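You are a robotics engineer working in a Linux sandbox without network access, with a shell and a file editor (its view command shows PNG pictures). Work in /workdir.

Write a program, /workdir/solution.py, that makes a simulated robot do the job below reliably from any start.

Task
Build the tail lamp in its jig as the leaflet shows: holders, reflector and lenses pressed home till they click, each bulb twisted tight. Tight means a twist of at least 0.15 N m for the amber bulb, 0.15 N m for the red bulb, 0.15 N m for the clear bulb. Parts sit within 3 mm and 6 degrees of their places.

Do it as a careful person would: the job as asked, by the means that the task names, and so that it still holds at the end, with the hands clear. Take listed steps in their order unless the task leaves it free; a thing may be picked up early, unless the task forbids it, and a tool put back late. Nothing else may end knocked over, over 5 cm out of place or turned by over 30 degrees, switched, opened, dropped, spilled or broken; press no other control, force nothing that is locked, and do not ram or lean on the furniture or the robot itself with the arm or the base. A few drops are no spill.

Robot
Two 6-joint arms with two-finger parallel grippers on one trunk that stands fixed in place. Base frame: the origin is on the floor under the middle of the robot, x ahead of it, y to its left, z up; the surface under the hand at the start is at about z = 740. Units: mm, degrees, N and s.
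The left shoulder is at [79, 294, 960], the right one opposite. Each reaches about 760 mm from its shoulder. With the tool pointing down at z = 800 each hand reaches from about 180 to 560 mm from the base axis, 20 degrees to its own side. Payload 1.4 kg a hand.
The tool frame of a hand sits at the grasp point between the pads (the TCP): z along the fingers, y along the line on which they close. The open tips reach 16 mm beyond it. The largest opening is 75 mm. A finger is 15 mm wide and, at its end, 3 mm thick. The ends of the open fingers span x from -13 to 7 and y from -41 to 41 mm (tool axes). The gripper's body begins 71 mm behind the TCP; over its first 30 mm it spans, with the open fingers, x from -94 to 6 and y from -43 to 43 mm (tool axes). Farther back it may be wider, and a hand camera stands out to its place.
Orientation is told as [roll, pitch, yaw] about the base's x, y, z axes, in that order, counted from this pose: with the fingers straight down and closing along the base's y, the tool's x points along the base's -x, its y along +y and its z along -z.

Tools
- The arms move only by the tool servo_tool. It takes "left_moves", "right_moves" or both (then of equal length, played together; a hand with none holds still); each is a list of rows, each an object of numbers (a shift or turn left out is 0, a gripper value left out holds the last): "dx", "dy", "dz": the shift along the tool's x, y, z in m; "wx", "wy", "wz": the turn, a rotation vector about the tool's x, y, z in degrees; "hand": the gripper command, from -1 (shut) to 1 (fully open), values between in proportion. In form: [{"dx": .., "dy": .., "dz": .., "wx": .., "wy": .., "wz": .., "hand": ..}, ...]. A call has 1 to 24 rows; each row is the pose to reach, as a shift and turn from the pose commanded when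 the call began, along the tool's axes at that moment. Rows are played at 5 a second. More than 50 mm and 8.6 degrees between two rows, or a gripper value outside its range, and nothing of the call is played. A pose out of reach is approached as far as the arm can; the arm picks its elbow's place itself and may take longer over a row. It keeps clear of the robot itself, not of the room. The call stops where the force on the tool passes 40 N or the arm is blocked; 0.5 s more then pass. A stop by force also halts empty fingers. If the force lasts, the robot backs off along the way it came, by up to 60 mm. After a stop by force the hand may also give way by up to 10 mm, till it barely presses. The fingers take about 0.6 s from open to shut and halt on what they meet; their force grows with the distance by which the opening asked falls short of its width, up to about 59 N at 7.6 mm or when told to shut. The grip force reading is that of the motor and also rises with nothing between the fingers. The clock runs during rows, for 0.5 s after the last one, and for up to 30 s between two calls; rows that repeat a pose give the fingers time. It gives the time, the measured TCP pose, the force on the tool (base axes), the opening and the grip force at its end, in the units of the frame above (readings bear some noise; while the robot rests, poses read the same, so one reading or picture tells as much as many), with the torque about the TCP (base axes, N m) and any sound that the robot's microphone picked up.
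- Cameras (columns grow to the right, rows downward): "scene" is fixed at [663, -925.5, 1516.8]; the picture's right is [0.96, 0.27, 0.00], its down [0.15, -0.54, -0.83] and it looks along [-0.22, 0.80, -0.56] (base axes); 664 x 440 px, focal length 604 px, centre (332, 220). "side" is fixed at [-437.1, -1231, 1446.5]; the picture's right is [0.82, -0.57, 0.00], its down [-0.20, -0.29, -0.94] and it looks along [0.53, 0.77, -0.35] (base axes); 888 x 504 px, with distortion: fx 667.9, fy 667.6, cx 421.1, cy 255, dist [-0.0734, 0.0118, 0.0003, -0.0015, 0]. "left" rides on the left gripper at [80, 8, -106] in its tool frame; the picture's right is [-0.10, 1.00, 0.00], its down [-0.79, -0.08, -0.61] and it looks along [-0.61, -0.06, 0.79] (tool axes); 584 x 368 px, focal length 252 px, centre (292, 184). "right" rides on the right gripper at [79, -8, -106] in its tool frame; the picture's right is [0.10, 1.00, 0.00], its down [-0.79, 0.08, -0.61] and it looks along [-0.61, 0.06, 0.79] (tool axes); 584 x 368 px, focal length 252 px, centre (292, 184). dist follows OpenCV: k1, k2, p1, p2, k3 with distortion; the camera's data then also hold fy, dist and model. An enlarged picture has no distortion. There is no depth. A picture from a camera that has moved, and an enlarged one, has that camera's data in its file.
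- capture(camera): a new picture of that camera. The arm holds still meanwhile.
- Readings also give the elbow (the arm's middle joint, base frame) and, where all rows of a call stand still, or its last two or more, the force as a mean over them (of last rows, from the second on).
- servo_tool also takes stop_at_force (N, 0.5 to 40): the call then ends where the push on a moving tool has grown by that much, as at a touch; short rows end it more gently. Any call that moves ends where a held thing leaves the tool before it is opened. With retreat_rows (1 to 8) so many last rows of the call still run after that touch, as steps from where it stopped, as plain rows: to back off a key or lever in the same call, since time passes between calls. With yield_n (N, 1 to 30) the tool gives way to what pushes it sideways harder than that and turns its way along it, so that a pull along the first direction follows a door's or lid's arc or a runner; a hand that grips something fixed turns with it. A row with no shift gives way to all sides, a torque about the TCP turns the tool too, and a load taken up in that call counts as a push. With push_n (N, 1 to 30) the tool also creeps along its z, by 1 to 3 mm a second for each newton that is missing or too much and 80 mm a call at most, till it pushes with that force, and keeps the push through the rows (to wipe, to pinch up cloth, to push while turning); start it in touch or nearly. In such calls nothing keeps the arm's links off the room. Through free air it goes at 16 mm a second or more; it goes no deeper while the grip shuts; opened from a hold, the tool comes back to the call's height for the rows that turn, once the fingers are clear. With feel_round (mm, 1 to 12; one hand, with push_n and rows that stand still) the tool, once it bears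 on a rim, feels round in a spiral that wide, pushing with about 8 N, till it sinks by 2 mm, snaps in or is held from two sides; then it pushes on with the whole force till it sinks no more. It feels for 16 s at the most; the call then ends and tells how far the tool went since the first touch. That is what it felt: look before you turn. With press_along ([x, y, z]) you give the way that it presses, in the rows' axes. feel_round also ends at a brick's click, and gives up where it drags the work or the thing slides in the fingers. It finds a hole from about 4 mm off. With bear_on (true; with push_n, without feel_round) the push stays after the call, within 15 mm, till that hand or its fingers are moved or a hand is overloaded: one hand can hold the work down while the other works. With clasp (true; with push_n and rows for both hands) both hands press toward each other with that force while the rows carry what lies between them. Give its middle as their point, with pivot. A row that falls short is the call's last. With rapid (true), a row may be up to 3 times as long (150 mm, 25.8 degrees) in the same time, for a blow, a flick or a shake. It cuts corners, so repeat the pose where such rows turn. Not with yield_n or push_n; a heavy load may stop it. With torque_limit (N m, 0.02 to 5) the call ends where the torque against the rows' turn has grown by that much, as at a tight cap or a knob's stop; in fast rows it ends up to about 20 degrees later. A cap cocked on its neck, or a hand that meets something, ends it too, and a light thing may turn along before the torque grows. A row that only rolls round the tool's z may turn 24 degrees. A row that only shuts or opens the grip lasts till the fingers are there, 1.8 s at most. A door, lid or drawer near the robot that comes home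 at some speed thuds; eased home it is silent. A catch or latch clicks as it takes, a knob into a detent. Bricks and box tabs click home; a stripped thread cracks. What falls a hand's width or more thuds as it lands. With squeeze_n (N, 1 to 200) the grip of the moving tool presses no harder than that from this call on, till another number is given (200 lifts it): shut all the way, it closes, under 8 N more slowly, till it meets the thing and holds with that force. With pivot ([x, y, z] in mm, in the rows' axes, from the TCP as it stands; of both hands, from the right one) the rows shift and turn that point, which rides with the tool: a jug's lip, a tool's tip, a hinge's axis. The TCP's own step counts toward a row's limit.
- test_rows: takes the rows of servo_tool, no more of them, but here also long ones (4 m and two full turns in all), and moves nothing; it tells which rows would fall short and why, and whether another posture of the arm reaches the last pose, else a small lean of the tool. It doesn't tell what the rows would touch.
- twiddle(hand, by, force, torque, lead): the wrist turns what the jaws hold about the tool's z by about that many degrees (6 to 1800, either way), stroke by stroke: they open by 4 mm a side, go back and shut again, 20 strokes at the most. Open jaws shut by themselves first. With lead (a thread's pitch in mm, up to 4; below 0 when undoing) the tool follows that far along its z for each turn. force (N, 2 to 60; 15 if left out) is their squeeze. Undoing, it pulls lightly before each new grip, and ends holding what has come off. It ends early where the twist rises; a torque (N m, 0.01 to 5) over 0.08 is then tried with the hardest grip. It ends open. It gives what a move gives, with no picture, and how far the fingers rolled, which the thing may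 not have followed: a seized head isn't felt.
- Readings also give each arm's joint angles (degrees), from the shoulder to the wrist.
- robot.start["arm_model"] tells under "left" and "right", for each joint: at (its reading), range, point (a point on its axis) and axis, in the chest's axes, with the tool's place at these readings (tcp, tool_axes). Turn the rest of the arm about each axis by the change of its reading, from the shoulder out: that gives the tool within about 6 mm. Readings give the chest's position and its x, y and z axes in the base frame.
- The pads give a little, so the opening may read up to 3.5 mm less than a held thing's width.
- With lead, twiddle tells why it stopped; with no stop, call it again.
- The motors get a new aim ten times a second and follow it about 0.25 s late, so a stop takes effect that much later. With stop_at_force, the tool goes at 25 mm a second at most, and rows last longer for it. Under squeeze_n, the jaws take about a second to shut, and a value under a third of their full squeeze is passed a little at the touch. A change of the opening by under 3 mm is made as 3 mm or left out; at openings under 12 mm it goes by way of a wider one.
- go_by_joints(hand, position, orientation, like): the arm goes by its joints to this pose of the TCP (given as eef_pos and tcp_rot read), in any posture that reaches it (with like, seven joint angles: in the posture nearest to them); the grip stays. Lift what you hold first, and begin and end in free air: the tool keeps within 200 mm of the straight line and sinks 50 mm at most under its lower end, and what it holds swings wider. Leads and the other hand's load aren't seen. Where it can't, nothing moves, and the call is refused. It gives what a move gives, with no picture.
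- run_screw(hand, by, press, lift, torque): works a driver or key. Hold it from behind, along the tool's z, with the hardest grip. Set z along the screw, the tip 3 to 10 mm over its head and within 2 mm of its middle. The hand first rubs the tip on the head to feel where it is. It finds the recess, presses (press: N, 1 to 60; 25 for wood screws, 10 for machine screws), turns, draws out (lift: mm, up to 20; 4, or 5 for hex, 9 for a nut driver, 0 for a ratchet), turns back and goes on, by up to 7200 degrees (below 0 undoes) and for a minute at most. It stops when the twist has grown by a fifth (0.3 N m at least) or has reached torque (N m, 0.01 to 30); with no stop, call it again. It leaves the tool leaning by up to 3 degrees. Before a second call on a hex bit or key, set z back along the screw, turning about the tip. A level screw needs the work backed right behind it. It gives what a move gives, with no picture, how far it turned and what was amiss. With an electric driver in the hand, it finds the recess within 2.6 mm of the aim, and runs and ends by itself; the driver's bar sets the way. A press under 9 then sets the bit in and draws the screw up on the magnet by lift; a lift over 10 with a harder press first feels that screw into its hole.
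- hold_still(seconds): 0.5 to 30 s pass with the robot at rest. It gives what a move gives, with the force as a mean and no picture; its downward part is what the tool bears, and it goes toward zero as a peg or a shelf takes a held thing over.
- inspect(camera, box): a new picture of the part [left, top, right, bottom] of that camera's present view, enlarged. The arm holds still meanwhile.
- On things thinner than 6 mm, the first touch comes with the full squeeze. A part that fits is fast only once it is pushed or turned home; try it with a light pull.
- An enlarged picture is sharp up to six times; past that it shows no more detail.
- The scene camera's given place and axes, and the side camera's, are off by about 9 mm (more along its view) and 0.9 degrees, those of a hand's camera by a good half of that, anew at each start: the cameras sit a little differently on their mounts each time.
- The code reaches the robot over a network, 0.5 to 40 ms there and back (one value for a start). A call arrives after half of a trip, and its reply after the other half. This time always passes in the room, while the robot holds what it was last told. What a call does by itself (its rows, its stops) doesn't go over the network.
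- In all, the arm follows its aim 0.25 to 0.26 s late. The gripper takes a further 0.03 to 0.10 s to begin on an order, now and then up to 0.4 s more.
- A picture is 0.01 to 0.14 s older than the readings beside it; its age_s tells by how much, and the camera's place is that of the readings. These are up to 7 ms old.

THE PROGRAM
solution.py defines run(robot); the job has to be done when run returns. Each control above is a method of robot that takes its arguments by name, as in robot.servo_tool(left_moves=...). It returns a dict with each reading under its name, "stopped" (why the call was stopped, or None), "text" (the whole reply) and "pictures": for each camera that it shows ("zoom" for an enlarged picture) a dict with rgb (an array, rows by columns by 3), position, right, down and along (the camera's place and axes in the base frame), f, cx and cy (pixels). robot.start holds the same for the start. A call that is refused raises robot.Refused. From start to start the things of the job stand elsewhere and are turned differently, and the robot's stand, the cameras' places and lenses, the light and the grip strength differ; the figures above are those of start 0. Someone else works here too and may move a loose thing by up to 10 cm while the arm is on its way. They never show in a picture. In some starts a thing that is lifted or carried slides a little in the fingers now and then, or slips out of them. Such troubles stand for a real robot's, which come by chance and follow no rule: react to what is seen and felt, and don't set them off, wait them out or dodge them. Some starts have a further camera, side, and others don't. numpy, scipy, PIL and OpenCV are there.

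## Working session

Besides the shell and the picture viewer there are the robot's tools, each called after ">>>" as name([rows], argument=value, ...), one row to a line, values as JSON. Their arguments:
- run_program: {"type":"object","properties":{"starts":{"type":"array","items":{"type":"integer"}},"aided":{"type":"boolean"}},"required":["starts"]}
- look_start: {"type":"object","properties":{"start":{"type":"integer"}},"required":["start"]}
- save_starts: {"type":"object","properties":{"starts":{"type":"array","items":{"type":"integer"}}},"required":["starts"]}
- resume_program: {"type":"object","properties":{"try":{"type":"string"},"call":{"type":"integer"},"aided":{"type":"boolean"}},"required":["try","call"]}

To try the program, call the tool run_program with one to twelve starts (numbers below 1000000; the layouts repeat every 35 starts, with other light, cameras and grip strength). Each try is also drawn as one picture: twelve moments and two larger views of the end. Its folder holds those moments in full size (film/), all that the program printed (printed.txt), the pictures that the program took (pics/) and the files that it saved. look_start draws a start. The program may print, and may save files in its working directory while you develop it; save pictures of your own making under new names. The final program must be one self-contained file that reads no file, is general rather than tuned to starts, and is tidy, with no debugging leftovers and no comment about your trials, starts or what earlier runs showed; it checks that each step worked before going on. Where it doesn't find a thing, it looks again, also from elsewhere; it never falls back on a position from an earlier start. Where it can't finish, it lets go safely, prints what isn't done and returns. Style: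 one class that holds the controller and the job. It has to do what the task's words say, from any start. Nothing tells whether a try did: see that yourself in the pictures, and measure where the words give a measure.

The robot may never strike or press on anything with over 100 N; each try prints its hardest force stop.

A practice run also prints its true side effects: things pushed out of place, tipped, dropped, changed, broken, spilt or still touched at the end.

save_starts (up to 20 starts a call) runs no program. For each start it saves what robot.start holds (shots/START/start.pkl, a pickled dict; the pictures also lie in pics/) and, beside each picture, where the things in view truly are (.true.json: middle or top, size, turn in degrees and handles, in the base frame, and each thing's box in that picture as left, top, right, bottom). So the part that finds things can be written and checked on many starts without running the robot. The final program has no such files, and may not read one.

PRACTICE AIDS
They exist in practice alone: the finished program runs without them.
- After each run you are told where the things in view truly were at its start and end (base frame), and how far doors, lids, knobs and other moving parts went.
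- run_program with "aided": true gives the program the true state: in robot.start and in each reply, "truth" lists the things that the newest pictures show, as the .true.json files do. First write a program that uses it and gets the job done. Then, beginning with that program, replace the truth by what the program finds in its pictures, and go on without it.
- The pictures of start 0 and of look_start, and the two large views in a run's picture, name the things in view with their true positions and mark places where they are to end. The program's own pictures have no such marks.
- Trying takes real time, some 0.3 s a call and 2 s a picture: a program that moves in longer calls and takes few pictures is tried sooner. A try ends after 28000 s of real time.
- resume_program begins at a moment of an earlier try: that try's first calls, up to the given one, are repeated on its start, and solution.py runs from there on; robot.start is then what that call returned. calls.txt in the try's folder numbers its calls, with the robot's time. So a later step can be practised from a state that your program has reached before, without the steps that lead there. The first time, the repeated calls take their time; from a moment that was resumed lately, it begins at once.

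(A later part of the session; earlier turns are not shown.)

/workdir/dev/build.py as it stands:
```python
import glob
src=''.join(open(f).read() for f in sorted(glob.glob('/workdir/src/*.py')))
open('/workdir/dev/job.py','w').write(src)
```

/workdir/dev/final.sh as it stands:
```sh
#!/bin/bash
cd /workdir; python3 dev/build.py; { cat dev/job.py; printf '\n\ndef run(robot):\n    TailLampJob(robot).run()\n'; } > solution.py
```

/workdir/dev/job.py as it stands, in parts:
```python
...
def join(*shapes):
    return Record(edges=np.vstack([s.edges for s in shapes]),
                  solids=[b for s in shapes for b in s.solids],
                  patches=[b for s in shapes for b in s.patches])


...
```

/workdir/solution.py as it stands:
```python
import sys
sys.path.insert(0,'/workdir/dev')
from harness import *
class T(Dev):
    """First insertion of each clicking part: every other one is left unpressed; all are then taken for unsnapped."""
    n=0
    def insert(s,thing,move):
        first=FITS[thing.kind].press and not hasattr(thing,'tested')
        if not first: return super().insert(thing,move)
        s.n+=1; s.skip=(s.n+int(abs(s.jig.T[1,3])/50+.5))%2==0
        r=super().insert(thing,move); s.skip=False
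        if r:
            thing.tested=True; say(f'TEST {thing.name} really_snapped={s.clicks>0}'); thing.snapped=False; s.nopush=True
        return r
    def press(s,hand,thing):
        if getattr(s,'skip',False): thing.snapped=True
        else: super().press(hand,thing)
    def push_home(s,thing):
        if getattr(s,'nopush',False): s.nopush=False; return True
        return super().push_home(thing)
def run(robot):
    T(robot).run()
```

```bash
cd /workdir; dev/final.sh; for d in runs/074_*; do echo == $d; grep -E "TEST|^= (reseat|caught|shows_lamp|insert|push_home|press)|pop|slipped" $d/log.txt | cut -c1-110; done
```

```text
== runs/074_start3024
= insert housing -> True #88 t124
= insert green holder -> True #114 t159
TEST green holder really_snapped=False
= caught  -> False #125 t175
= insert green holder -> True #139 t188
= reseat green holder -> True #139 t188
= insert blue holder -> True #167 t219
TEST blue holder really_snapped=True
= caught  -> True #177 t232
= reseat blue holder -> True #188 t242
= insert yellow holder -> True #214 t276
TEST yellow holder really_snapped=False
= caught  -> True #227 t294
= reseat yellow holder -> True #232 t298
= insert amber bulb -> True #259 t331
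= insert red bulb -> True #324 t420
= insert clear bulb -> True #396 t530
= insert reflector -> True #464 t616
TEST reflector really_snapped=True
= caught  -> True #478 t632
= reseat reflector -> True #488 t641
= insert amber lens -> True #515 t677
TEST amber lens really_snapped=False
= caught  -> False #523 t685
= insert amber lens -> True #539 t702
= reseat amber lens -> True #539 t702
= insert red lens -> True #574 t744
TEST red lens really_snapped=True
= caught  -> True #585 t762
= reseat red lens -> True #594 t770
= insert clear lens -> True #622 t816
TEST clear lens really_snapped=False
= caught  -> False #631 t827
= insert clear lens -> True #651 t857
= reseat clear lens -> True #651 t857
== runs/074_start3025
= insert housing -> True #121 t166
= insert green holder -> True #148 t202
TEST green holder really_snapped=True
= caught  -> True #158 t215
= reseat green holder -> True #167 t223
= insert blue holder -> True #205 t272
TEST blue holder really_snapped=False
= caught  -> False #213 t280
= insert blue holder -> False #216 t283
= reseat blue holder -> False #216 t283
= push_home blue holder -> True #230 t298
= insert yellow holder -> True #263 t336
TEST yellow holder really_snapped=True
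= caught  -> True #275 t355
= reseat yellow holder -> True #283 t362
= insert amber bulb -> True #327 t425
= insert red bulb -> True #368 t483
= insert clear bulb -> True #415 t548
= insert reflector -> True #461 t611
TEST reflector really_snapped=False
= caught  -> False #469 t620
= insert reflector -> True #488 t638
= reseat reflector -> True #488 t638
= insert amber lens -> True #519 t675
TEST amber lens really_snapped=True
= caught  -> True #529 t692
= reseat amber lens -> True #536 t699
= insert red lens -> True #563 t737
TEST red lens really_snapped=False
= caught  -> False #571 t746
= insert red lens -> True #589 t766
= reseat red lens -> True #589 t766
= insert clear lens -> True #619 t811
TEST clear lens really_snapped=True
= caught  -> True #629 t823
= reseat clear lens -> True #637 t830
= insert housing -> True #670 t868
== runs/074_start3026
= insert housing -> True #107 t158
= insert green holder -> True #205 t308
TEST green holder really_snapped=False
= caught  -> False #213 t316
= insert green holder -> False #242 t344
= reseat green holder -> False #242 t344
= insert green holder -> True #280 t393
= insert blue holder -> True #309 t428
TEST blue holder really_snapped=True
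= caught  -> True #321 t452
= reseat blue holder -> True #330 t460
= insert yellow holder -> True #356 t498
TEST yellow holder really_snapped=False
= caught  -> False #364 t505
= insert yellow holder -> True #395 t541
= reseat yellow holder -> True #395 t541
= insert housing -> True #437 t604
= insert amber bulb -> True #485 t672
= insert red bulb -> True #530 t743
= caught  -> True #579 t813
= insert clear bulb -> True #581 t815
= insert reflector -> False #643 t909
= insert reflector -> True #679 t964
TEST reflector really_snapped=False
= caught  -> False #688 t977
= insert reflector -> True #701 t990
= reseat reflector -> True #701 t990
= insert amber lens -> True #733 t1029
TEST amber lens really_snapped=True
= caught  -> True #744 t1047
= reseat amber lens -> True #752 t1055
= insert red lens -> True #780 t1093
TEST red lens really_snapped=False
= caught  -> False #792 t1106
= insert red lens -> True #808 t1126
= reseat red lens -> True #808 t1126
= insert clear lens -> True #842 t1179
TEST clear lens really_snapped=True
= caught  -> True #854 t1195
= reseat clear lens -> True #860 t1201
== runs/074_start3027
= insert housing -> True #135 t189
= insert green holder -> True #160 t220
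TEST green holder really_snapped=False
= caught  -> False #168 t227
= insert green holder -> True #182 t243
= reseat green holder -> True #182 t243
= insert blue holder -> True #212 t285
TEST blue holder really_snapped=True
= caught  -> True #224 t308
= reseat blue holder -> True #232 t315
= insert yellow holder -> True #258 t348
TEST yellow holder really_snapped=False
= caught  -> False #268 t368
= insert yellow holder -> False #274 t373
= reseat yellow holder -> False #274 t373
= insert yellow holder -> True #328 t454
= insert amber bulb -> True #353 t486
= insert red bulb -> True #399 t548
= insert clear bulb -> True #471 t648
= insert reflector -> True #521 t710
TEST reflector really_snapped=True
= caught  -> True #532 t728
= reseat reflector -> True #541 t736
= insert amber lens -> True #569 t776
TEST amber lens really_snapped=False
= caught  -> False #577 t788
= insert amber lens -> True #593 t805
= reseat amber lens -> True #593 t805
= insert red lens -> True #625 t848
TEST red lens really_snapped=True
= caught  -> True #638 t868
= reseat red lens -> True #646 t875
= insert clear lens -> True #696 t946
TEST clear lens really_snapped=False
= reseat clear lens -> False #704 t954
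= push_home clear lens -> True #720 t977
```

```bash
cd /workdir; awk '/TEST yellow holder/,/reseat yellow holder/' runs/074_start3024/log.txt | cut -c1-170; echo; awk '/reseat clear lens/,0' runs/074_start3025/log.txt | grep -vE '^ *#' | cut -c1-150 | head -50; grep -n "passed 40" runs/074_start3027/log.txt | cut -c1-250
```

```text
TEST yellow holder really_snapped=False
= overhead yellow holder -> ('left', -18, 0, np.float64(1.9)) #214 t276
  #216 t280 r16  at[ 265.9 -330.9  997.6] F[ 1.  -0.2  0.6] M-0.01 w30.4 g0 
  #218 t284 l15  at[493.2  14.6 834.8] F[-2.2  2.1 -0.4] M-0.04 w55.4 g0 
 refit jig q0.71 found0.83 col0.86 n489 d[ 0.4  1.6 -0. ] rot[-0.7 -0.6 -0.1] #219 
 refit yellow holder q0.78 found0.93 col0.83 n310 d[-0.  -0.2  0.2] rot[ 0.   1.4 -0. ] #219 true[499.0, 12.0, 775.0] tilt2 mine[499.4  12.2 774.8]
= sight_seated yellow holder -> [-0.1 -0.   6.2  0.   1.4  0.1] #219 t284
  #220 t285 l2 stop12 at[496.1  11.9 827. ] F[0.5 0.7 1. ] M0.03 w36.5 g0 
  #221 t287 l7 stop10 at[497.8  10.7 797.7] F[-0.4  0.1  1.1] M0.0 w36.5 g0 
 lower left1.9 None
  #222 t288 l2 stop12 at[495.4  13.7 794.1] F[ 3.1 -2.  -0.4] M-0.04 w36.5 g0 
  #223 t289 l1 sque50.0 at[495.7  13.7 794.1] F[ 0.9 -0.8  0.3] M-0.01 w24.0 g54 
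  #224 t290 l2 stop12 at[494.7  13.4 804.4] F[ 2.  -0.6 -1.9] M-0.01 w24.0 g54 
 refit housing q0.55 found0.67 col0.83 n867 d[-0.1  1.7  8.3] rot[ 0.3 -3.7 -0.1] #225 true[499.0, 51.0, 767.0] tilt3 mine[498.6  50.3 767.8]
 refit housing q0.38 found0.48 col0.79 n821 d[-2.9  2.2 -6. ] rot[-1.1 -2.3  1.2] #225 true[499.0, 51.0, 767.0] tilt3 mine[495.8  50.7 770.1]
  #226 t292 l6 stop10 at[495.   13.8 791.8] F[-1.2 -0.1  1. ] M0.01 w24.0 g54 stopped in row 6 (left hand): FORCE
  #227 t294 l3 stop10 at[495.1  13.9 791.1] F[-0.8  1.2 -0.2] M0.04 w24.0 g54 stopped in row 3 (left hand): FORCE
 lower left8.5 yellow holder
= caught  -> True #227 t294
  #228 t295 l2  at[493.6  14.1 787.2] F[ 0.7  1.1 10.8] M0.0 w24.0 g54 
  #229 t296 l2  at[493.8  14.9 784.6] F[-1.1  0.3 19.5] M0.02 w24.0 g54 heard: snap
  #230 t296 l2  at[494.4  13.7 787.8] F[-2.9  1.7 -1.4] M-0.03 w24.0 g54 
  #231 t297 l1 sque200 at[493.1  14.8 785.3] F[-1.3  1.3 -0.3] M-0.03 w30.1 g0 
  #232 t298 l2  at[497.3  11.7 831.4] F[ 0.4 -0.2 -0.2] M-0.04 w30.1 g0 
= reseat yellow holder -> True #232 t298

= reseat clear lens -> True #637 t830
 refit jig q0.09 found0.89 col0.10 n317 d[0.4 0.  0.3] rot[-0.3 -0.4  0.1] #640 
 refit housing q0.66 found0.87 col0.76 n571 d[ 0.6 -3.2  5.2] rot[ 0.8 -2.8  0. ] #640 true[449.0, 97.0, 765.0] tilt3 mine[448.4  97.9 765. ]
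= sight_seated housing -> [ 3.8  0.7  5.2  0.8 -2.8  0. ] #640 t834
 refit jig q0.08 found0.91 col0.09 n263 d[-0.7 -1.5  1.1] rot[-0.3 -0.7 -0.3] #643 
 refit housing q0.61 found0.93 col0.65 n350 d[ 0.1 -3.6  5.2] rot[ 0.3 -3.4 -0.2] #643 true[449.0, 97.0, 765.0] tilt3 mine[446.9  96.  765.7]
= sight_seated housing -> [ 4.4  0.2  5.2  0.3 -3.4 -0.2] #643 t836
 refit jig q0.20 found0.85 col0.23 n432 d[1.3 0.  0.6] rot[-0.3  0.2  0.1] #646 
 refit housing q0.48 found0.64 col0.75 n613 d[ 1.9 -2.5  4.4] rot[ 1.7 -1.8  0.6] #646 true[449.0, 97.0, 765.0] tilt3 mine[450.6  98.5 764.5]
= sight_seated housing -> [ 2.9  2.2  4.4  1.7 -1.8  0.6] #646 t841
= check_housing  -> False #646 t841
= install clear lens -> True #646 t841
= left_standing housing -> False #646 t841
= clear_jig  -> True #646 t841
 plan housing left lean0 cost0.0 final=True skew0 to[447.4 102.5 766.5]
 accept housing True q0.62 at[447.6  94.9 765. ] tilt3 err[-1.4 -2.1 -0. ] ttilt3 #649
= locate housing -> True #649 t845
 plan housing left lean0 cost0.2 final=True skew0 to[447.4 102.5 766.5]
 refit housing q0.61 found0.90 col0.67 n310 d[ 0.1  1.4 -0.8] rot[-0.5 -1.1  0.2] #652 true[449.0, 97.0, 765.0] tilt3 mine[447.7  96.3 764.2]
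 lower left1.6 None
= pick housing -> True #656 t856
 refit housing q0.54 found0.94 col0.58 n180 d[-0.   3.   0.9] rot[0.  0.2 0.4] #659 true[448.0, 101.0, 799.0] tilt1 mine[446.6 103.  799.3]
 refit jig None #659 
 refit jig None #660 
 lineup housing est[-0.5  1.5 39.7] tilt1  #660
 refit housing q0.55 found0.95 col0.58 n183 d[0.1 3.1 0.9] rot[0.1 0.2 0.4] #663 true[448.0, 100.0, 776.0] tilt1 mine[447.  101.8 775.6]
 refit jig None #663 
 refit jig None #664 
 lineup housing est[ 0.3  0.5 15.6] tilt0  #664
 lower left5.3 housing
= insert housing -> True #670 t868
 refit jig q0.11 found0.92 col0.11 n319 d[0.9 1.1 0.3] rot[-0.1 -0.2  0.1] #673 
 refit housing q0.69 found0.93 col0.74 n577 d[-0.  -0.6 -0.4] rot[ 0.7 -0.3 -0.3] #673 true[449.0, 99.0, 760.0] tilt0 mine[448.3 101.6 759.4]
= sight_seated housing -> [ 0.6  0.1 -0.4  0.7 -0.3 -0.3] #673 t872
= check_housing  -> True #673 t872
= install housing -> True #673 t872
```

```bash
cd /workdir; dev/sm.sh 074; grep -nE "F\[[^]]*(3[0-9]|4[0-9])\." runs/074_start3027/log.txt | cut -c1-200 | head -20; grep -n "stopped" runs/074_start3027/log.txt | grep -v "stop1[0-9]\|stop7" | cut -c1-200 | head -20
```

```text
== 074_start3024 The tail lamp is built.
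caught ! #125; plan clear bulb right lean42 cost26.6; plan clear bulb left lean84 cost25.1; insert reflector x3; caught ! #523; insert red lens x3; caught ! #631 
== 074_start3025 The tail lamp is built.
SLID red bulb [-6.3  0.2  0.1  3.2  0.7 14.3] #81; pick housing! #96; insert blue holder x4; STOP #212; caught ! #213; insert blue holder! #216; reseat blue holder! #216; install blue holder! #216; push_home blue holder True #230; caught ! #469; insert reflector x3; caught ! #571; check_housing ! #646 
== 074_start3026 The tail lamp is built.
plan green holder right lean0 cost999.0; plan red lens left lean0 cost37.1; plan red lens right lean-64 cost32.1; plan red lens right lean-64 cost31.9; caught ! #213; SLID green holder [-2.2 -0.5 -1.4 -3.9  0.7 -0.3] #218; insert green holder x4; insert green holder! #242; reseat green holder! #242; install green holder! #242; caught ! #364; insert yellow holder x4; check_housing ! #405; pick housing! #416; SLID reflector [ 12.6  -1.5  -8.4   0.1 -33.6  -1.3] #641; insert reflector! #643; install reflector! #643; caught ! #688; caught ! #792 
== 074_start3027 The tail lamp is built.
caught ! #168; caught ! #268; SLID yellow holder [-3.   2.5 -3.3 10.7  7.5  1.2] #273; insert yellow holder! #274; reseat yellow holder! #274; install yellow holder! #274; pick yellow holder! #298; SLID clear bulb [ -2.6   0.1   2.3   0.1 -19.8   0.6] #437; insert reflector x3; caught ! #577; reseat clear lens! #704; install clear lens! #704; push_home clear lens True #720 
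381:  #283 t392 r24  at[399.4  80.6 775.1] F[1.6 1.7 0.1] M-0.04 w36.7 g0 stops so far: 1, the hardest at 40 N | stopped in row 12 (right hand): the force on the tool passed its limit at 40 N (the rea
492:  #364 t506 l23 torq0.18 at[498.2  40.4 808.3] F[ 1.4 -0.9  6.4] M-0.12 w23.8 g54 stops so far: 1, the hardest at 40 N | stopped in row 20 (left hand): the torque grew by the amount asked; the com
553:  #410 t570 r24 torq0.18 at[494.9 -28.6 810.1] F[-2.1 -0.3  3.2] M-0.08 w23.8 g54 stops so far: 1, the hardest at 40 N | stopped in row 20 (right hand): the torque grew by the amount asked; the co
648:  #481 t667 r24 torq0.18 at[496.4 -92.2 811.4] F[-2.7 -1.   2.2] M-0.08 w23.8 g54 stops so far: 1, the hardest at 40 N | stopped in row 20 (right hand): the torque grew by the amount asked; the co
```

```bash
cd /workdir; python3 - <<'EOF'
s=open('solution.py').read().splitlines()
print(len(s), max(map(len,s)))
import ast; ast.parse("\n".join(s))
EOF
grep -nE "print\(|open\(|truth|import |#" solution.py | cut -c1-150
```

```text
2119 120
8:from itertools import chain, islice, tee
9:from types import SimpleNamespace as Record
11:import cv2
12:import numpy as np
13:from scipy.spatial import ConvexHull
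14:from scipy.spatial.transform import Rotation
19:# ---------------------------------------------------------------- rigid motions
95:# ---------------------------------------------------------------- shapes
96:# A shape is a set of convex solids with sample points along their edges.  A row of `edges` holds
97:# the point, the tangent, the normals of both faces, the outward direction, the colour step that
98:# is expected toward the inside (zero: any) and 0, 1 or 2 for outline only, crease or paint.
174:# Jig and housing share their axes: x runs from the amber end to the reflector, z is up.
264:# ---------------------------------------------------------------- the arms
370:# ---------------------------------------------------------------- pictures
405:        # A long thing's far edges must not outweigh its near ones: one sample is kept in each small square.
490:        # Neighbouring samples share their errors, so many of them count as no more than sixty.
517:# ---------------------------------------------------------------- colours and things
519:# Ranges of log(red / green), log(blue / green) and log(brightness), all against the bench top.
539:# How the parts go in, in the leaflet's order: the heights over its seat at which a part clears its neighbours,
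540:# clears the rim and catches, its play to the sides, the gap that the jaws have room to open by, the most that
541:# it is pressed with, and by how many degrees it may lie askew between the open jaws.
599:    # The holds that can't seat a part serve to bring it nearer (by a socket's walls, by the ends, by the upper
600:    # edge) or to turn it right way up after a fall.
679:    # ------------------------------------------------------------ kinematics
736:    # ------------------------------------------------------------ moving
803:    # ------------------------------------------------------------ pictures
855:    # ------------------------------------------------------------ finding things
1045:    # ------------------------------------------------------------ calibration
1106:    # ------------------------------------------------------------ keeping clear
1218:    # ------------------------------------------------------------ planning
1342:    # ------------------------------------------------------------ the survey
1507:    # ------------------------------------------------------------ handling
1610:            print(f"The {thing.name} slipped out of the {hand} hand.")
1699:    # ------------------------------------------------------------ seating the parts
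1958:    # ------------------------------------------------------------ the job
2085:            print(f"{action.__name__} failed: {trouble}")
2115:        print("Not done: " + ", ".join(undone) if undone else "The tail lamp is built.")
```

```bash
cd /workdir; sed -n '360,400p' runs/074_start3027/log.txt | cut -c1-420
```

```text
  #270 t370 r6  at[502.4 -88.2 828.2] F[-2.8 -1.5  0.2] M-0.01 w24.6 g54 
 refit yellow holder q0.50 found0.56 col0.89 n254 d[-0.8 -1.6 -2.7] rot[-1.1  0.7  0. ] #271 true[500.0, -88.0, 807.0] tilt13 mine[500.7 -89.1 805.6]
  #272 t371 r3  at[500.4 -88.5 860.1] F[-0.6  0.1 -0.8] M0.01 w24.6 g54 
 refit yellow holder q0.41 found0.45 col0.90 n260 d[-0.6 -1.7 -2.1] rot[-0.8  0.7  0. ] #273 true[498.0, -89.0, 838.0] tilt13 mine[499.1 -89.7 838.3]
 refit yellow holder q0.79 found0.84 col0.93 n239 d[-0.3  0.2 -0.8] rot[-0.2 -0.4 -0. ] #273 true[498.0, -89.0, 838.0] tilt13 mine[498.3 -89.2 837. ]
 SLID yellow holder [-3.   2.5 -3.3 10.7  7.5  1.2] #273
 refit jig q0.56 found0.78 col0.72 n765 d[-0.9 -0.4 -0.5] rot[ 0.8  0.9 -0. ] #273 
 lineup yellow holder est[ 0.  -0.8 69.2] tilt13 err[ 1.   0.2 -0.5] ttilt13 #273
  #274 t373 r2  at[504.  -87.1 899.9] F[ 0.8 -0.1 -0.8] M0.04 w24.6 g54 
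= insert yellow holder -> False #274 t373
= reseat yellow holder -> False #274 t373
= install yellow holder -> False #274 t373
 plan yellow holder right lean6 cost5.0 final=False skew0 to[362.4  40.3 775.4]
  #276 t380 r24  at[364.5  40.8 838.1] F[ 0.1 -0.4  0.2] M0.01 w24.6 g54 
  #277 t381 r1  at[364.7  41.3 838.1] F[-0.2 -1.7  0.8] M-0.01 w24.6 g54 
 refit yellow holder q0.81 found0.85 col0.95 n243 d[ 0.2  0.  -0.3] rot[-0.2  0.1  0. ] #278 true[367.0, 41.0, 814.0] tilt12 mine[363.2  43.2 814.3]
  #279 t386 r24 stop12 at[402.5  81.2 778.6] F[-23.8 -25.8   9.5] M0.04 w24.0 g54 stopped in row 21 (right hand): FORCE
  #280 t387 r12 stop7 at[402.1  81.  779.5] F[2.8 3.  3.9] M-0.01 w24.0 g54 stopped in row 2 (right hand): FORCE
  #281 t389 r12 stop7 at[402.4  81.7 781.5] F[-2.2 -1.8  0.1] M-0.02 w23.8 g54 stopped in row 3 (right hand): FORCE
 lower left5.6 yellow holder
  #282 t390 r1 sque200 at[400.1  79.6 777.5] F[1.4 2.4 0.1] M-0.01 w36.7 g0 
  #283 t392 r24  at[399.4  80.6 775.1] F[1.6 1.7 0.1] M-0.04 w36.7 g0 stops so far: 1, the hardest at 40 N | stopped in row 12 (right hand): the force on the tool passed its limit at 40 N (the readings are from after the stop); the commanded pose is now the m
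= set_down yellow holder -> None #283 t392
  #285 t398 r24  at[445.7 -80.6 868.8] F[-1.8 -0.8 -0.3] M-0.01 w74.8 g0 stops so far: 1, the hardest at 40 N
  #286 t400 r7  at[462.7 -71.3 860.8] F[-3.3 -1.3  0.1] M-0.02 w74.8 g0 stops so far: 1, the hardest at 40 N
 refit jig q0.36 found0.98 col0.36 n462 d[-0.7  0.2 -0.9] rot[-0.3  0.5 -0. ] #287 
 refit housing q0.65 found0.76 col0.86 n686 d[-0.4  0.3  0.7] rot[-0.1 -0.   0.2] #287 true[499.0, -50.0, 760.0] tilt0 mine[498.  -49.2 759.3]
= sight_seated housing -> [-0.3 -0.4  0.7 -0.1 -0.   0.2] #287 t400
= check_housing  -> True #287 t400
= left_standing yellow holder -> False #287 t400
 plan yellow holder right lean6 cost0.2 final=True skew0 to[498.7 -86.8 788.7]
  #289 t405 r18  at[389.6  70.9 852.4] F[2.7 2.3 0.7] M0.01 w74.8 g0 stops so far: 1, the hardest at 40 N
 accept yellow holder True q0.86 at[398.3  75.3 757.9] tilt1 err[2.3 7.3 2.9] ttilt0 #290
= locate yellow holder -> True #290 t405
 plan yellow holder right lean0 cost0.0 final=True skew0 to[498.5 -86.  788.3]
  #292 t409 r13  at[402.9  77.1 843.7] F[2.5 1.4 0.6] M-0.04 w74.8 g0 stops so far: 1, the hardest at 40 N
 refit yellow holder q0.94 found0.99 col0.95 n319 d[-2.5 -2.3 -1.4] rot[-1.1  1.  -0.2] #293 true[396.0, 68.0, 755.0] tilt0 mine[395.8  72.9 756.5]
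  #294 t412 r9 stop12 at[396.2  71.  807.3] F[0.9 1.7 0.8] M-0.01 w36.7 g0 stops so far: 1, the hardest at 40 N
  #295 t414 r7 stop10 at[396.   71.4 776.8] F[-0.1  0.5  1. ] M-0.03 w36.7 g0 stops so far: 1, the hardest at 40 N
 lower left0.5 None
  #296 t415 r1 sque50.0 at[395.6  70.6 775.7] F[-0.7 -0.2  0.1] M-0.02 w0.0 g41 stops so far: 1, the hardest at 40 N
```

```bash
cd /workdir; ls runs/074_start3027; sed -n '274,285p' runs/074_start3027/calls.txt | cut -c1-300; cat dev/res.sh; cat dev/harness.py | head -120; grep -n "def paced" -A22 src/10_geometry.py; cat src/40_room.py
```

```text
calls.txt
cases
film
film.png
log.txt
ov
pics
printed.txt
solution.py
st
274 372.8 s servo_tool
275 375.0 s test_rows
276 380.4 s servo_tool
277 381.1 s servo_tool
278 381.1 s inspect
279 386.3 s servo_tool
280 387.4 s servo_tool
281 388.7 s servo_tool
282 389.6 s servo_tool
283 392.5 s servo_tool
284 392.8 s test_rows
285 398.1 s servo_tool
#!/bin/bash
python3 /workdir/dev/build.py; sed "s/RUN/$1/;s/CALL/$2/" /workdir/dev/res.py > /workdir/solution.py
from devtools import *
import os,traceback
LOG=open('log.txt','a',buffering=1)
def say(*a,show=False):
    print(*a,file=LOG)
    if show: print(*a)
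class Dev(TailLampJob):
    truth={}; npic=0; ncall=0; JITTER=0
    def call(s,name,**kw):
        r=super().call(name,**kw); s.ncall+=1
        for t in r.get('truth') or []: s.truth[t['name']]=t
        if name=='test_rows' and 'short' in r['text']: say('  test',r['text'][:120])
        if 'clock' in r and name not in('capture','inspect'):
            h='left' if 'left_moves' in kw or kw.get('hand')=='left' else 'right'
            o=' '.join(f'{k[:4]}{v}' for k,v in kw.items() if not k.endswith('_moves')); n=len(kw.get(h+'_moves',[]))
            extra=[l.replace('the force on the tool changed by as much as was asked; the commanded pose now lies on the row\'s line, as far','FORCE..')[:150] for l in r['text'].splitlines() if not l.startswith(('clock','left_','right_','chest','truth','left joints','right joints'))]
            extra=[l.split('..')[0] for l in extra]
            say(f"  #{s.ncall} t{r['clock']:.0f} {h[0]}{name if name!='servo_tool' else n} {o} at{s.tool(h)[:3,3]} F{np.array(r[h+'_wrist_force'])} M{r[h+'_moment'][2]} w{r[h+'_width']} g{r[h+'_grip_force']:.0f}",' | '.join(extra)[:400])
        return r
    def refit(s,view,thing,T,cov,starts=3):
        f=super().refit(view,thing,T,cov,starts)
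        if starts==1: return f
        tr=s.truth.get(NAMES.get(thing.name,thing.name))
        say(f' refit {thing.name}',None if not f else f"q{f.quality:.2f} found{f.found:.2f} col{f.colour:.2f} n{f.count} d{(apply(f.T,thing.middle)-apply(T,thing.middle))} rot{between(T,f.T)[3:]}",f'#{s.ncall}',f"true{tr['centre']} tilt{tr['tilt']} mine{apply(f.T,thing.middle)}" if tr and f else '')
        if f:
            view.items=getattr(view,'items',[])+[(Record(edges=f.points),f.T,f.hits)]; os.makedirs('ov',exist_ok=True); cv2.imwrite(f'ov/{s.ncall:03d}.png',dots(view,view.items))
        return f
    def snap(s,view,kind):
        os.makedirs('cases',exist_ok=True)
        d={k:getattr(s,k) for k in 'joint_offset arm_offset mount tint shoulder chest wanted truth ncall'.split()}
        d['view']={k:getattr(view,k) for k in 'hand f centre size width joints'.split()}; d['png']=cv2.imencode('.png',view.rgb)[1]
        d['things']={n:{k:getattr(t,k) for k in ('T','home','grip','anchor','width') if hasattr(t,k)} for n,t in s.things.items()}
        d['held']={h:t and t.name for h,t in s.held.items()}; d['lean']=s.held[view.hand].grasp.lean
        pickle.dump(d,open(f'cases/{s.ncall:04d}{kind}.pkl','wb'))
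    def check_grip(s,view):
        s.snap(view,'g'); t=s.held[view.hand]; a=t.anchor; f=super().check_grip(view)
        if t.anchor is not a: say(f' SLID {t.name} {between(inv(a),inv(t.anchor))} #{s.ncall}')
        return f
    def line_up(s,thing,hand):
        g=super().line_up(thing,hand); tr=s.truth.get(NAMES.get(thing.name,thing.name)); hs=s.truth.get('tail lamp housing')
        if g is None: say(' lineup None'); return g
        if s.JITTER and FITS[thing.kind].press:
            if not hasattr(thing,'jit'): a=np.random.uniform(0,6.28); thing.jit=s.JITTER*np.array([np.cos(a),np.sin(a),0]); say(' JITTER',thing.jit)
            g=shift(*thing.jit)@g
        est=apply(s.aim(hand)*0+s.tool(hand)@thing.grip,thing.middle)-apply(g@thing.grip,thing.middle); msg=''
        if tr and hs and thing is not s.housing:
            frame=pose(np.array(hs['centre'])-(0,0,12),s.jig.T[:3,:3]); true=np.array(tr['centre'])-apply(frame@inv(s.housing.T)@s.seat(thing),thing.middle); msg=f"err{est-true} ttilt{tr['tilt']}"
        say(f" lineup {thing.name} est{est} tilt{angle_between((s.tool(hand)@thing.grip)[:3,2],(0,0,1)):.0f} {msg} #{s.ncall}"); return g
    def accept(s,thing,fit,least):
        ok=TailLampJob.accept(thing,fit,least); t=s.truth.get(NAMES.get(thing.name,thing.name))
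        say(f' accept {thing.name} {ok}',None if not fit else f"q{fit.quality:.2f} at{apply(fit.T,thing.middle)} tilt{angle_between(fit.T[:3,2],(0,0,1)):.0f}", '' if not(t and fit) else f"err{apply(fit.T,thing.middle)-t['centre']} ttilt{t['tilt']}",f'#{s.ncall}')
        return ok
    def sign_of_lie(s,view,lens,T):
        r=super().sign_of_lie(view,lens,T); d=s.__dict__.setdefault('_sg',{}).setdefault(round(view.f),{}); k=tuple(T[:3,2].round().astype(int).tolist()); d[k]=max(d.get(k,0),round(float(r),1)); return r
    def which_way_up(s,lens,view,fit):
        s._sg={}; q=fit.quality; f=super().which_way_up(lens,view,fit); say(f' wayup q{q:.2f} ->',f and f'q{f.quality:.2f} z{f.T[:3,2]}',{k:sorted(d.values())[:-3:-1] for k,d in s._sg.items()}); return f
    def lower(s,hand,goal,force=10):
        r=super().lower(hand,goal,force); say(f' lower left{r:.1f} {s.held[hand] and s.held[hand].name}'); return r
    def attempt(s,action,*a):
        def g(*a):
            try: return action(*a)
            except Exception: say(traceback.format_exc(),show=True); raise
        g.__name__=action.__name__
        return super().attempt(g,*a)
    def plan(s,thing):
        m=super().plan(thing); say(f" plan {thing.name} {m.hand} lean{m.grasp.lean} cost{m.cost:.1f} final={m.final} skew{getattr(m,'skew',0):.0f} to{m.release[:3,3]}"); return m
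    def save(s,name='state.pkl'):
        pickle.dump({k:v for k,v in s.__dict__.items() if k not in('robot','reading')}|{'start':s.robot.start},open(name,'wb'))
    def restore(s,path):
        d=pickle.load(open(path,'rb')); st=d.pop('start'); fresh=s.things; s.__dict__.update(d); s.reading=s.robot.start
        for n,t in s.things.items():
            t.tries=t.moves=t.missed=0; t.errand=None
            if not hasattr(t,'snapped'): t.snapped=t.home and t.kind in ('holder','lens','reflector')
            t.rests=fresh[n].all_rests if t.rests is t.all_rests else fresh[n].rests
            for k in ('all_rests','grasps')+(() if n=='housing' else ('shape','corners')):
                if hasattr(fresh[n],k): setattr(t,k,getattr(fresh[n],k))
        s.housing=s.things['housing']
        for t in s.things.values():
            if t.home and t.T is not None and t is not s.housing: s.housing.shape=join(s.housing.shape,moved(t.shape,inv(s.housing.T)@t.T)); t.T=None
        real=s.robot
        class R:
            start=st
            def __getattr__(_,n): return getattr(real,n)
        s.robot=R()
    def install(s,thing):
        os.makedirs('st',exist_ok=True); s.save(f'st/{s.ncall}.pkl'); return super().install(thing)
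def traced(name):
    f=getattr(Dev,name)
    def g(s,*a,**k):
        lab=next((x.name for x in a if hasattr(x,'name')),''); r=f(s,*a,**k)
        v=r if isinstance(r,(bool,np.bool_,type(None))) else between(r.off@s.seat(a[1]),r.T) if name=='sight_seated' else (r.hand,r.grasp.lean,r.stroke,round(r.cost,1)) if name=='overhead' else 'ok'
        say(f'= {name} {lab} -> {v} #{s.ncall} t{s.reading["clock"]:.0f}'); return r
    setattr(Dev,name,g)
for n in 'survey pick set_down insert sight_seated check_housing reseat left_standing tighten install clear_jig locate search overhead push_home secure caught draw_near'.split(): traced(n)
def dots(view,items):
    im=view.rgb[...,::-1].copy()
    for sh,T,hits in items:
        for p,h in zip(pixels(view,T,sh.edges).round().astype(int),hits):
            if 0<=p[1]<im.shape[0] and 0<=p[0]<im.shape[1]: im[p[1],p[0]]=(0,255,0) if h else (255,0,255)
    return im
def resumed(robot,path):
    d=pickle.load(open(path,'rb')); j=Dev(Fake(d['start'])); j.robot=robot; j.restore(path); return j
329:def paced(hand, shoulder, start, poses):
330-    """The tool poses with more between them where the elbow is nearly straight, as it follows only slowly there."""
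331-    out, ahead = [start], list(poses)[::-1]
332-    while ahead:
333-        q = arm_joints(hand, shoulder, np.array([out[-1], ahead[-1]]))
334-        if np.ptp(1 / np.sin(np.radians(np.clip(q[:, 2] - STRAIGHT, 8, 90)))) > .25:
335-            ahead.append(arm_links(hand, shoulder, q.mean(0))[0])
336-        else:
337-            out.append(ahead.pop())
338-    return out[1:]
339-
340-
341-def friction(q):
342-    """By how many degrees each joint trails its command; the wrist's trails more as it bears more of the hand."""
343-    return np.array([.03, .26, .05, .34 + .42 * abs(np.sin(np.radians(q[1:4].sum()))), .44, .45])
344-
345-
346-def camera_mount(hand):
347-    s = SIDE[hand]
348-    axes = Rotation.from_matrix([[-.0975 * s, -.787, -.6092], [.9952, -.077 * s, -.0597 * s], [0, -.6121, .7908]])
349-    return pose((79.45, 7.8 * s, -107.2), axes.as_matrix())
350-
351-

    # ------------------------------------------------------------ keeping clear

    def relief(self, *but, floor=0):
        """Height maps of the bench and all that stands on it, by how many mm they are widened."""
        heights = np.full(MAP_CELLS, BENCH_Z + floor, np.float32)
        heights[:int((self.chest[0] + SLAB_FRONT - 8) / CELL)] = self.chest[2] + SLAB_TOP - 8
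        for thing in self.known(*but):
            for body in thing.shape.solids:
                corners = apply(thing.T, body.corners)
                i, j = np.nonzero(chart(corners))
                top = corners[:, 2].max()
                if thing.kind == "leaflet":
                    depth = apply(inv(thing.T), np.c_[(np.c_[i, j] + .5) * CELL + MAP_CORNER, i * 0 + BENCH_Z])[:, 1]
                    top = BENCH_Z + (top - BENCH_Z) * ramp(depth, -8, body.corners[:, 1].max() - 8)
                heights[i, j] = np.maximum(heights[i, j], top)
        if self.jig.T is not None:
            heights[:, int((self.jig.T[1, 3] - BENCH_X[0] - MAP_CORNER[1]) / CELL):] = 2000
        return {by: cv2.dilate(heights, cv2.getStructuringElement(cv2.MORPH_ELLIPSE, (by + 1, by + 1)))
                for by in (0, 2, 4, 8, 16)}

    @staticmethod
    def above(heights, points):
        """The least height of each set of points over a height map."""
        return (points[..., 2] - under(heights, points)).min(-1)

    def body_room(self, hand, T, width, relief):
        """How far the gripper's body and the wrist stay above the things and off the other arm."""
        points = hand_points(width)
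        P = self.bulk(hand, T, points[points[:, 2] < -30])
        parked = np.maximum(np.maximum(SIDE[hand] * P[..., 1] + 230, P[..., 0] - 400), 940 - P[..., 2]).min(-1)
        return np.minimum(self.above(relief[16], P), parked)

    def path_room(self, hand, T, relief):
        """How far the hand and what it holds stay above the things at the tool poses T."""
        room = np.minimum(self.body_room(hand, T, self.width(hand), relief) - 8,
                          self.above(relief[8], apply(T, hand_points(self.width(hand)))))
        thing = self.held[hand]
        if thing:
            room = np.minimum(room, self.above(relief[8], apply(T @ thing.grip, thing.shape.edges[::7, :3])))
        return room

    def ways(self, hand, goal, floor):
        """Paths to a tool pose: first the clear ones, from the lowest up, then the less clear ones."""
        start, relief, others = self.aim(hand), self.relief(floor=floor), []
        needed = min(5, self.margin(hand, np.array([start, goal])).min() - .5)
        rooms = np.insert(np.minimum(self.path_room(hand, np.array([start, goal]), relief) - 1, 14), 1, 14)
        for pull in (0, 60, -50, 130):
            for level in (0, 80, 95, 110, 130, 170, 230):
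                ends = []
                for T in (start, goal):
                    inward = unit(np.r_[self.shoulder[hand][:2] - T[:2, 3], 0])
                    lifted = shift(*pull * inward[:2], max(BENCH_Z + level - T[2, 3], abs(pull) / 3)) @ T
                    ends += [lifted if self.margin(hand, lifted) > needed or not pull
                             else shift(z=lifted[2, 3] - T[2, 3]) @ T]
                legs = [[start, ends[0]], [ends[0], *self.joint_path(hand, *ends)],
                        subdivide(ends[1], [ends[1], goal], 22, 7)]
                merit = 0
                for leg, room in zip(legs, rooms):
                    fine = np.array(subdivide(leg[0], leg, 12, 4))
                    merit += (min(self.path_room(hand, fine, relief).min() - room, 0)
                              + 5 * min(self.margin(hand, fine).min() - needed, 0))
                path = [B for leg in legs for A, B in zip(leg, leg[1:]) if norm(between(A, B)) > .05] or [goal]
                if merit == 0:
                    yield path
                else:
                    others.append((merit - len(others) / 10, path))
        yield from (path for _, path in sorted(others, key=lambda way: -way[0])[:5])

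    def travel(self, hand, goal, opening=None, rest=1):
        """Brings the tool to a pose, with the other arm parked.  Tells whether it got there.

        Where the robot can follow none of the paths, it goes half way and tries anew from there."""
        other, opening = "right" if hand == "left" else "left", None if self.held[hand] else opening
        if (norm(self.aim(other)[:3, 3] - self.parking(other)[:3, 3]) > 60
                and norm(between(goal, self.parking(hand))) > 1):
            self.travel(other, self.parking(other), rest=0)
        for floor in (LENS_TOP - 10, LENS_TOP + 25, LENS_TOP + 25):
            whole, again = tee(islice(self.ways(hand, goal, floor), 8))
            halves = (path[:len(path) // 2] for path in again if len(path) > 5)
            path = next((path for path in chain(whole, halves) if self.in_reach(hand, path)), None)
            if not path:
                break
            arrives = norm(between(path[-1], goal)) < 1
            if self.play(hand, path, opening, rest if arrives else 2):
                self.failed.append(goal)
            elif arrives:
                return True
            else:
                self.take_stock(hand)
            if self.held[hand] and not self.still_holds(hand):
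                return False
        self.failed += [goal] * 3
        return False

    def parking(self, hand):
        return pose(self.shoulder[hand] + (205, 30 * SIDE[hand], 35), about(1, -9) @ DOWN)

    def look(self, hand, point, distance, points=None, yaw=None, pitch=0, roll=0, opening=None):
        """Looks at a point from as near the wished side as can be reached."""
        radial = np.degrees(np.arctan2(*(point - self.shoulder[hand])[1::-1]))
        yaw = radial if yaw is None else yaw
        options = [(abs(dy) / 30 + abs(dp) / 15 + dd / 40 + abs(roll - r) / 15,
                    self.viewpoint(hand, point, distance + dd, yaw + dy, pitch + dp, r))
                   for dy in range(-90, 91, 15) for dp in range(-45, 31, 15) for dd in (0, 35, 80, 140, 220)
                   for r in {roll, 0}]
        T = np.array([T for _, T in options])
        margin = self.margin(hand, T)
        cost = (np.array([c for c, _ in options]) + 2 * np.maximum(6 - margin, 0) + 20 * ramp(margin, 3, 0)
                + np.maximum(22 - self.path_room(hand, T, self.relief(floor=LENS_TOP - 10)), 0))
        any(self.travel(hand, T[k], opening, 2) for k in cost.argsort()[:12:4])
        return self.picture(hand, points)
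```

```bash
cd /workdir; grep -n "def arm_joints" -A34 src/10_geometry.py; grep -n "def subdivide" -A14 src/10_geometry.py; cat src/45_plan.py; cat dev/devtools.py | head -50
```

```text
310:def arm_joints(hand, shoulder, T):
311-    """The joint angles for tool poses T; a straight elbow tells that it is too far."""
312-    s, axes = SIDE[hand], T[..., :3, :3]
313-    centre = T[..., :3, 3] - axes @ WRIST_TO_TCP - shoulder
314-    swing = np.degrees(np.arctan2(centre[..., 1], centre[..., 0]))
315-    M = about(2, -swing) @ axes @ DOWN
316-    pitch = np.arctan2(M[..., 0, 2], M[..., 2, 2])
317-    out = norm(centre[..., :2], axis=-1) - 20 + WRIST_DROP * np.sin(pitch)
318-    up = centre[..., 2] + WRIST_DROP * np.cos(pitch)
319-    span, fore = np.hypot(out, up), norm(FOREARM)
320-    lean = np.arccos(np.clip((UPPER_ARM ** 2 + span ** 2 - fore ** 2) / (2 * UPPER_ARM * span), -1, 1))
321-    bend = np.arccos(np.clip((span ** 2 - UPPER_ARM ** 2 - fore ** 2) / (2 * UPPER_ARM * fore), -1, 1))
322-    q2 = np.degrees(np.arctan2(out, up) - lean)
323-    q3 = np.degrees(bend) + STRAIGHT
324-    return np.stack([-s * swing, q2, q3, np.degrees(pitch) - q2 - q3 + 180,
325-                     90 - s * np.degrees(np.arcsin(np.clip(M[..., 1, 2], -1, 1))),
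326-                     s * np.degrees(np.arctan2(M[..., 1, 0], M[..., 1, 1]))], -1)
327-
328-
329-def paced(hand, shoulder, start, poses):
330-    """The tool poses with more between them where the elbow is nearly straight, as it follows only slowly there."""
331-    out, ahead = [start], list(poses)[::-1]
332-    while ahead:
333-        q = arm_joints(hand, shoulder, np.array([out[-1], ahead[-1]]))
334-        if np.ptp(1 / np.sin(np.radians(np.clip(q[:, 2] - STRAIGHT, 8, 90)))) > .25:
335-            ahead.append(arm_links(hand, shoulder, q.mean(0))[0])
336-        else:
337-            out.append(ahead.pop())
338-    return out[1:]
339-
340-
341-def friction(q):
342-    """By how many degrees each joint trails its command; the wrist's trails more as it bears more of the hand."""
343-    return np.array([.03, .26, .05, .34 + .42 * abs(np.sin(np.radians(q[1:4].sum()))), .44, .45])
344-
61:def subdivide(start, poses, stride, angle):
62-    """The poses with as many more between them as keep each step within a stride and an angle."""
63-    out = []
64-    for A, B in zip([start, *poses], poses):
65-        d = between(A, B)
66-        n = max(1, int(np.ceil(max(norm(d[:3]) / stride, norm(d[3:]) / angle))))
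67-        out += [A @ step(d * k / n) for k in range(1, n + 1)]
68-    return out
69-
70-
71-def carried(T, point=(0, 0, 0)):
72-    """The matrix that turns a small step of a frame's child T into the same step of the frame."""
73-    R, (x, y, z) = T[:3, :3], T[:3, 3] - point
74-    lever = np.radians([[0, -z, y], [z, 0, -x], [-y, x, 0]])
75-    return np.block([[R, lever @ R], [np.zeros((3, 3)), R]])

    # ------------------------------------------------------------ planning

    def tool_costs(self, hand, T, width, relief):
        """How awkward it is to come down to the tool poses T with the jaws round so wide a thing."""
        cost = np.full(T.shape[:-2], 999.)
        fit = (T[..., 2, 2] < -.42) & (np.abs(T[..., 2, 1]) < .3)
        margin = np.minimum(self.margin(hand, T[fit]), self.margin(hand, shift(z=HOVER) @ T[fit]))
        fit[fit] = margin > -1
        T, margin, opening = T[fit], margin[margin > -1], min(width + 2 * JAW_GAP, FULL_OPEN)
        if len(T):
            points = hand_points(opening)
            fingers, body = apply(T, points[points[:, 2] > -30]), apply(T, points[points[:, 2] < -30])
            cost[fit] = (2 * ramp(margin, 16, 4) + 20 * ramp(margin, 4, -1)
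                         + (angle_between(T[:, :3, 2], (0, 0, -1)) / 30) ** 2 + 15 * np.abs(T[:, 2, 1])
                         + sum(weight * ramp(self.above(relief[by], fingers), 1, -4)
                               for by, weight in ((0, 25), (2, 6), (4, 2), (8, 1)))
                         + 25 * ramp(self.above(relief[4], body), 6, -4)
                         + 6 * ramp(self.body_room(hand, T, opening, relief), 14, -20)
                         + sum(3 * (norm(T[:, :2, 3] - F[:2, 3], axis=1) < 25)
                               * ramp(norm(T[:, :3, :3] - F[:3, :3], axis=(1, 2)), 1.2, 0) for F in self.failed))
        return cost

    def grasp_costs(self, thing, places, relief):
        """For each place of a thing and each pair of hand and grasp, the least cost and its tool pose."""
        costs, poses = [], []
        for hand in SIDE:
            for grasp in thing.grasps:
                T = places[:, None] @ grasp.poses
                cost = self.tool_costs(hand, T, grasp.width, relief) + grasp.cost
                costs.append(cost.min(1))
                poses.append(T[np.arange(len(T)), cost.argmin(1)])
        return np.stack(costs, 1), np.stack(poses, 1)

    def free_places(self, thing, relief):
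        """Resting poses of a thing on the open bench, each well apart from the other things."""
        nearest = max(250, self.jig.T[0, 3] + BENCH_Y[0] + 45)
        x, y = np.meshgrid(np.arange(nearest, 621, 15.), self.jig.T[1, 3] + np.arange(-330, 331, 15.))
        spots = np.c_[x.ravel(), y.ravel(), np.full(x.size, BENCH_Z)]
        bench = chart(apply(self.jig.T, [(x, y, 0) for x in BENCH_X for y in BENCH_Y]))
        clear = cv2.distanceTransform(bench * (relief[0] < BENCH_Z + 1), cv2.DIST_L2, 5) * CELL
        for spot in self.taken:
            spots = spots[norm(spots - spot, axis=1) > 45]
        turns = np.concatenate([turn(2, np.arange(0, 360 / thing.symmetry if thing.symmetry else 1, 15)
                                     if rest[2, 2] > .9 else np.arange(0, 360, 20)) @ rest for rest in thing.rests[:3]])
        outlines = apply(turns, thing.shape.edges[::len(thing.shape.edges) // 60, :3])
        room = np.array([under(clear, spots[:, None] + outline).min(1) for outline in outlines]).T
        merit = np.minimum(room.max(1), 60) - norm(spots[:, :2] - (400, 0), axis=1) / 15
        chosen = []
        while len(chosen) < 9 and merit.max() > -15:
            k = merit.argmax()
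            chosen.append(shift(*spots[k]) @ turns[room[k] > min(22, room[k].max() - 4)])
            merit[norm(spots - spots[k], axis=1) < 75] = -99
        return np.concatenate(chosen)

    def plan(self, thing):
        """The next move of a thing on the easiest way to its seat; a thing in the way goes aside.

        A thing that is hard to take may be taken askew, which the closing jaws put right, and set down nearer."""
        relief, ways = self.relief(thing), [(hand, grasp) for hand in SIDE for grasp in thing.grasps]
        skews = FITS[thing.kind].skew * np.array([0, -.5, .5, -1, 1])
        sunk = self.support(thing, middle_of(thing)) - apply(thing.T, thing.corners)[:, 2].min()
        lies = shift(z=np.clip(sunk, 0, 4)) @ askew(thing, thing.grasps[0].point, skews)
        takes, tools = self.grasp_costs(thing, lies, relief)
        takes += np.where(skews, 6 + np.abs(skews) / 4, 0)[:, None]
        if self.holder_of(thing):
            takes[:] = [0 if self.held[hand] is thing and grasp is thing.grasp else 999 for hand, grasp in ways]
        seat = self.seat(thing)
        (seating,), (seat_tools,) = self.grasp_costs(thing, seat[None],
                                                     self.relief(*self.loose()) if thing.aside else relief)
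        seating += [grasp.seating * (thing.errand is None) for _, grasp in ways]
        best, lie = (takes[0] + seating).argmin(), 0
        cost, place, release = (takes[0] + seating)[best] + 999 * thing.aside, seat, seat_tools[best]
        regrasp = REGRASP * max(thing.moves, 1)
        if cost > regrasp + 3:
            places = self.free_places(thing, relief)
            there, poses = self.grasp_costs(thing, places, relief)
            onward = seating
            for _ in range(3):
                by_bench = there + regrasp + (there + onward).min(1)[:, None]
                onward = np.minimum(seating, by_bench.min(0))
            total = takes.min(0) + by_bench
            k, way = np.unravel_index(total.argmin(), total.shape)
            if total[k, way] < cost:
                best, lie, cost, place, release = way, takes[:, way].argmin(), total[k, way], places[k], poses[k, way]
        hand, grasp = ways[best]
        if cost > AWKWARD and self.holder_of(thing):
            return self.anyhow(thing, places[:, :3, 3])
        if cost > HOPELESS:
            hand = min(SIDE, key=lambda hand: norm(middle_of(thing) - self.shoulder[hand]))
        grip = inv(grasp.poses[0]) if self.holder_of(thing) else inv(tools[lie, best]) @ lies[lie]
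        return Record(hand=hand, grasp=grasp, grip=grip, skew=skews[lie], release=release, cost=cost,
                      final=place is seat)

    def anyhow(self, thing, spots):
        """The move that puts a held thing on the bench as it hangs, where no resting pose can be reached."""
        hand = self.holder_of(thing)
        T = (pose(spots)[:, None] @ pose(axes=about(2, np.arange(-90, 91, 30)) @ DOWN)).reshape(-1, 4, 4)
        T[:, 2, 3] += BENCH_Z - apply(T @ thing.grip, thing.corners)[..., 2].min(1)
        release = T[self.tool_costs(hand, T, thing.width, self.relief()).argmin()]
        return Record(hand=hand, grasp=thing.grasp, grip=thing.grip, release=release, cost=AWKWARD, final=False)

    def holder_of(self, thing):
        """The hand that holds a thing, if any."""
        return next((hand for hand in SIDE if self.held[hand] is thing), None)

    def loose(self):
        return [t for t in self.things.values() if t.grasps and not t.home]

    @staticmethod
    def place_in_housing(part):
        if part.kind == "reflector":
            return shift(REFLECTOR_X, 0, DECK)
        colours = HOLDER_COLOURS if part.kind == "holder" else LAMP_COLOURS
        height = {"holder": DECK - FLANGE, "bulb": DECK - FLANGE + HOLDER_TOP - BORE, "lens": DECK}[part.kind]
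        return shift(SOCKET_X[colours.index(part.name.split()[0])], 0, height)

    def seat(self, thing):
        """Where a thing is to end, or to go first on an errand."""
        if thing.errand is not None:
            return thing.errand
        if thing is self.housing:
            return self.jig.T.copy()
        return (self.housing.T if self.housing.home else self.jig.T) @ self.place_in_housing(thing)
import sys,pickle,time,cv2,numpy as np
sys.path.insert(0,'/workdir/dev')
from job import *
from mont import mont
from scipy.optimize import least_squares
np.set_printoptions(precision=1,suppress=True,linewidth=170)
def overlay(view,items,scale=1,mask=False):
    im=cv2.resize(view.rgb[...,::-1],None,fx=scale,fy=scale,interpolation=cv2.INTER_CUBIC)
    if mask:
        c,_=cv2.findContours(cv2.resize(view.mask.astype(np.uint8),im.shape[1::-1],interpolation=cv2.INTER_NEAREST),cv2.RETR_LIST,cv2.CHAIN_APPROX_NONE); cv2.drawContours(im,c,-1,(255,128,0),1)
    for shape,T in items:
        X,u,n,c=visible_edges(view,shape,inv(view.T)@T,np.zeros_like(view.mask))
        for p in ((u+.5)*scale-.5).round().astype(int):
            if 0<=p[1]<im.shape[0] and 0<=p[0]<im.shape[1]: im[p[1],p[0]]=(255,0,255)
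    return im
class Fake:
    def __init__(s,start): s.start=start
def start_of(n): return pickle.load(open(f'/workdir/shots/{n}/start.pkl','rb'))
import json,glob
def shot(f):
    p=json.load(open(f[:-3]+'json')); p['rgb']=cv2.imread(f)[...,::-1].copy(); return p
NAMES={'housing':'tail lamp housing','reflector':'red reflector','leaflet':'tail lamp leaflet','board':'bulb board',**{c+' holder':c+' bulb holder' for c in HOLDER_COLOURS}}
def revive(j,v):
    v.smooth=cv2.GaussianBlur(v.rgb.astype(np.float32),(0,0),.6+v.f/2000); v.colours={}; j.place_view(v); return v
def load(run,cls=None):
    d=pickle.load(open(f'/workdir/runs/{run}/data.pkl','rb')); j=(cls or TailLampJob)(Fake(d['start']))
    j.sightings,j.solved,j.jig.T,j.tint=[s for s in d['sightings'] if s.of_jig],np.resize(d['solved'],30)*(len(d['solved'])==30),d['jig'],d['tint']; j.solved=np.zeros(30); j.calibrate(); [j.sight_fingers(j.make_view(h,d['start']['pictures'][h],75.)) for h in SIDE]
    for v in d['views']+[v for _,v in d['close']]: revive(j,v)
    return j,d
```

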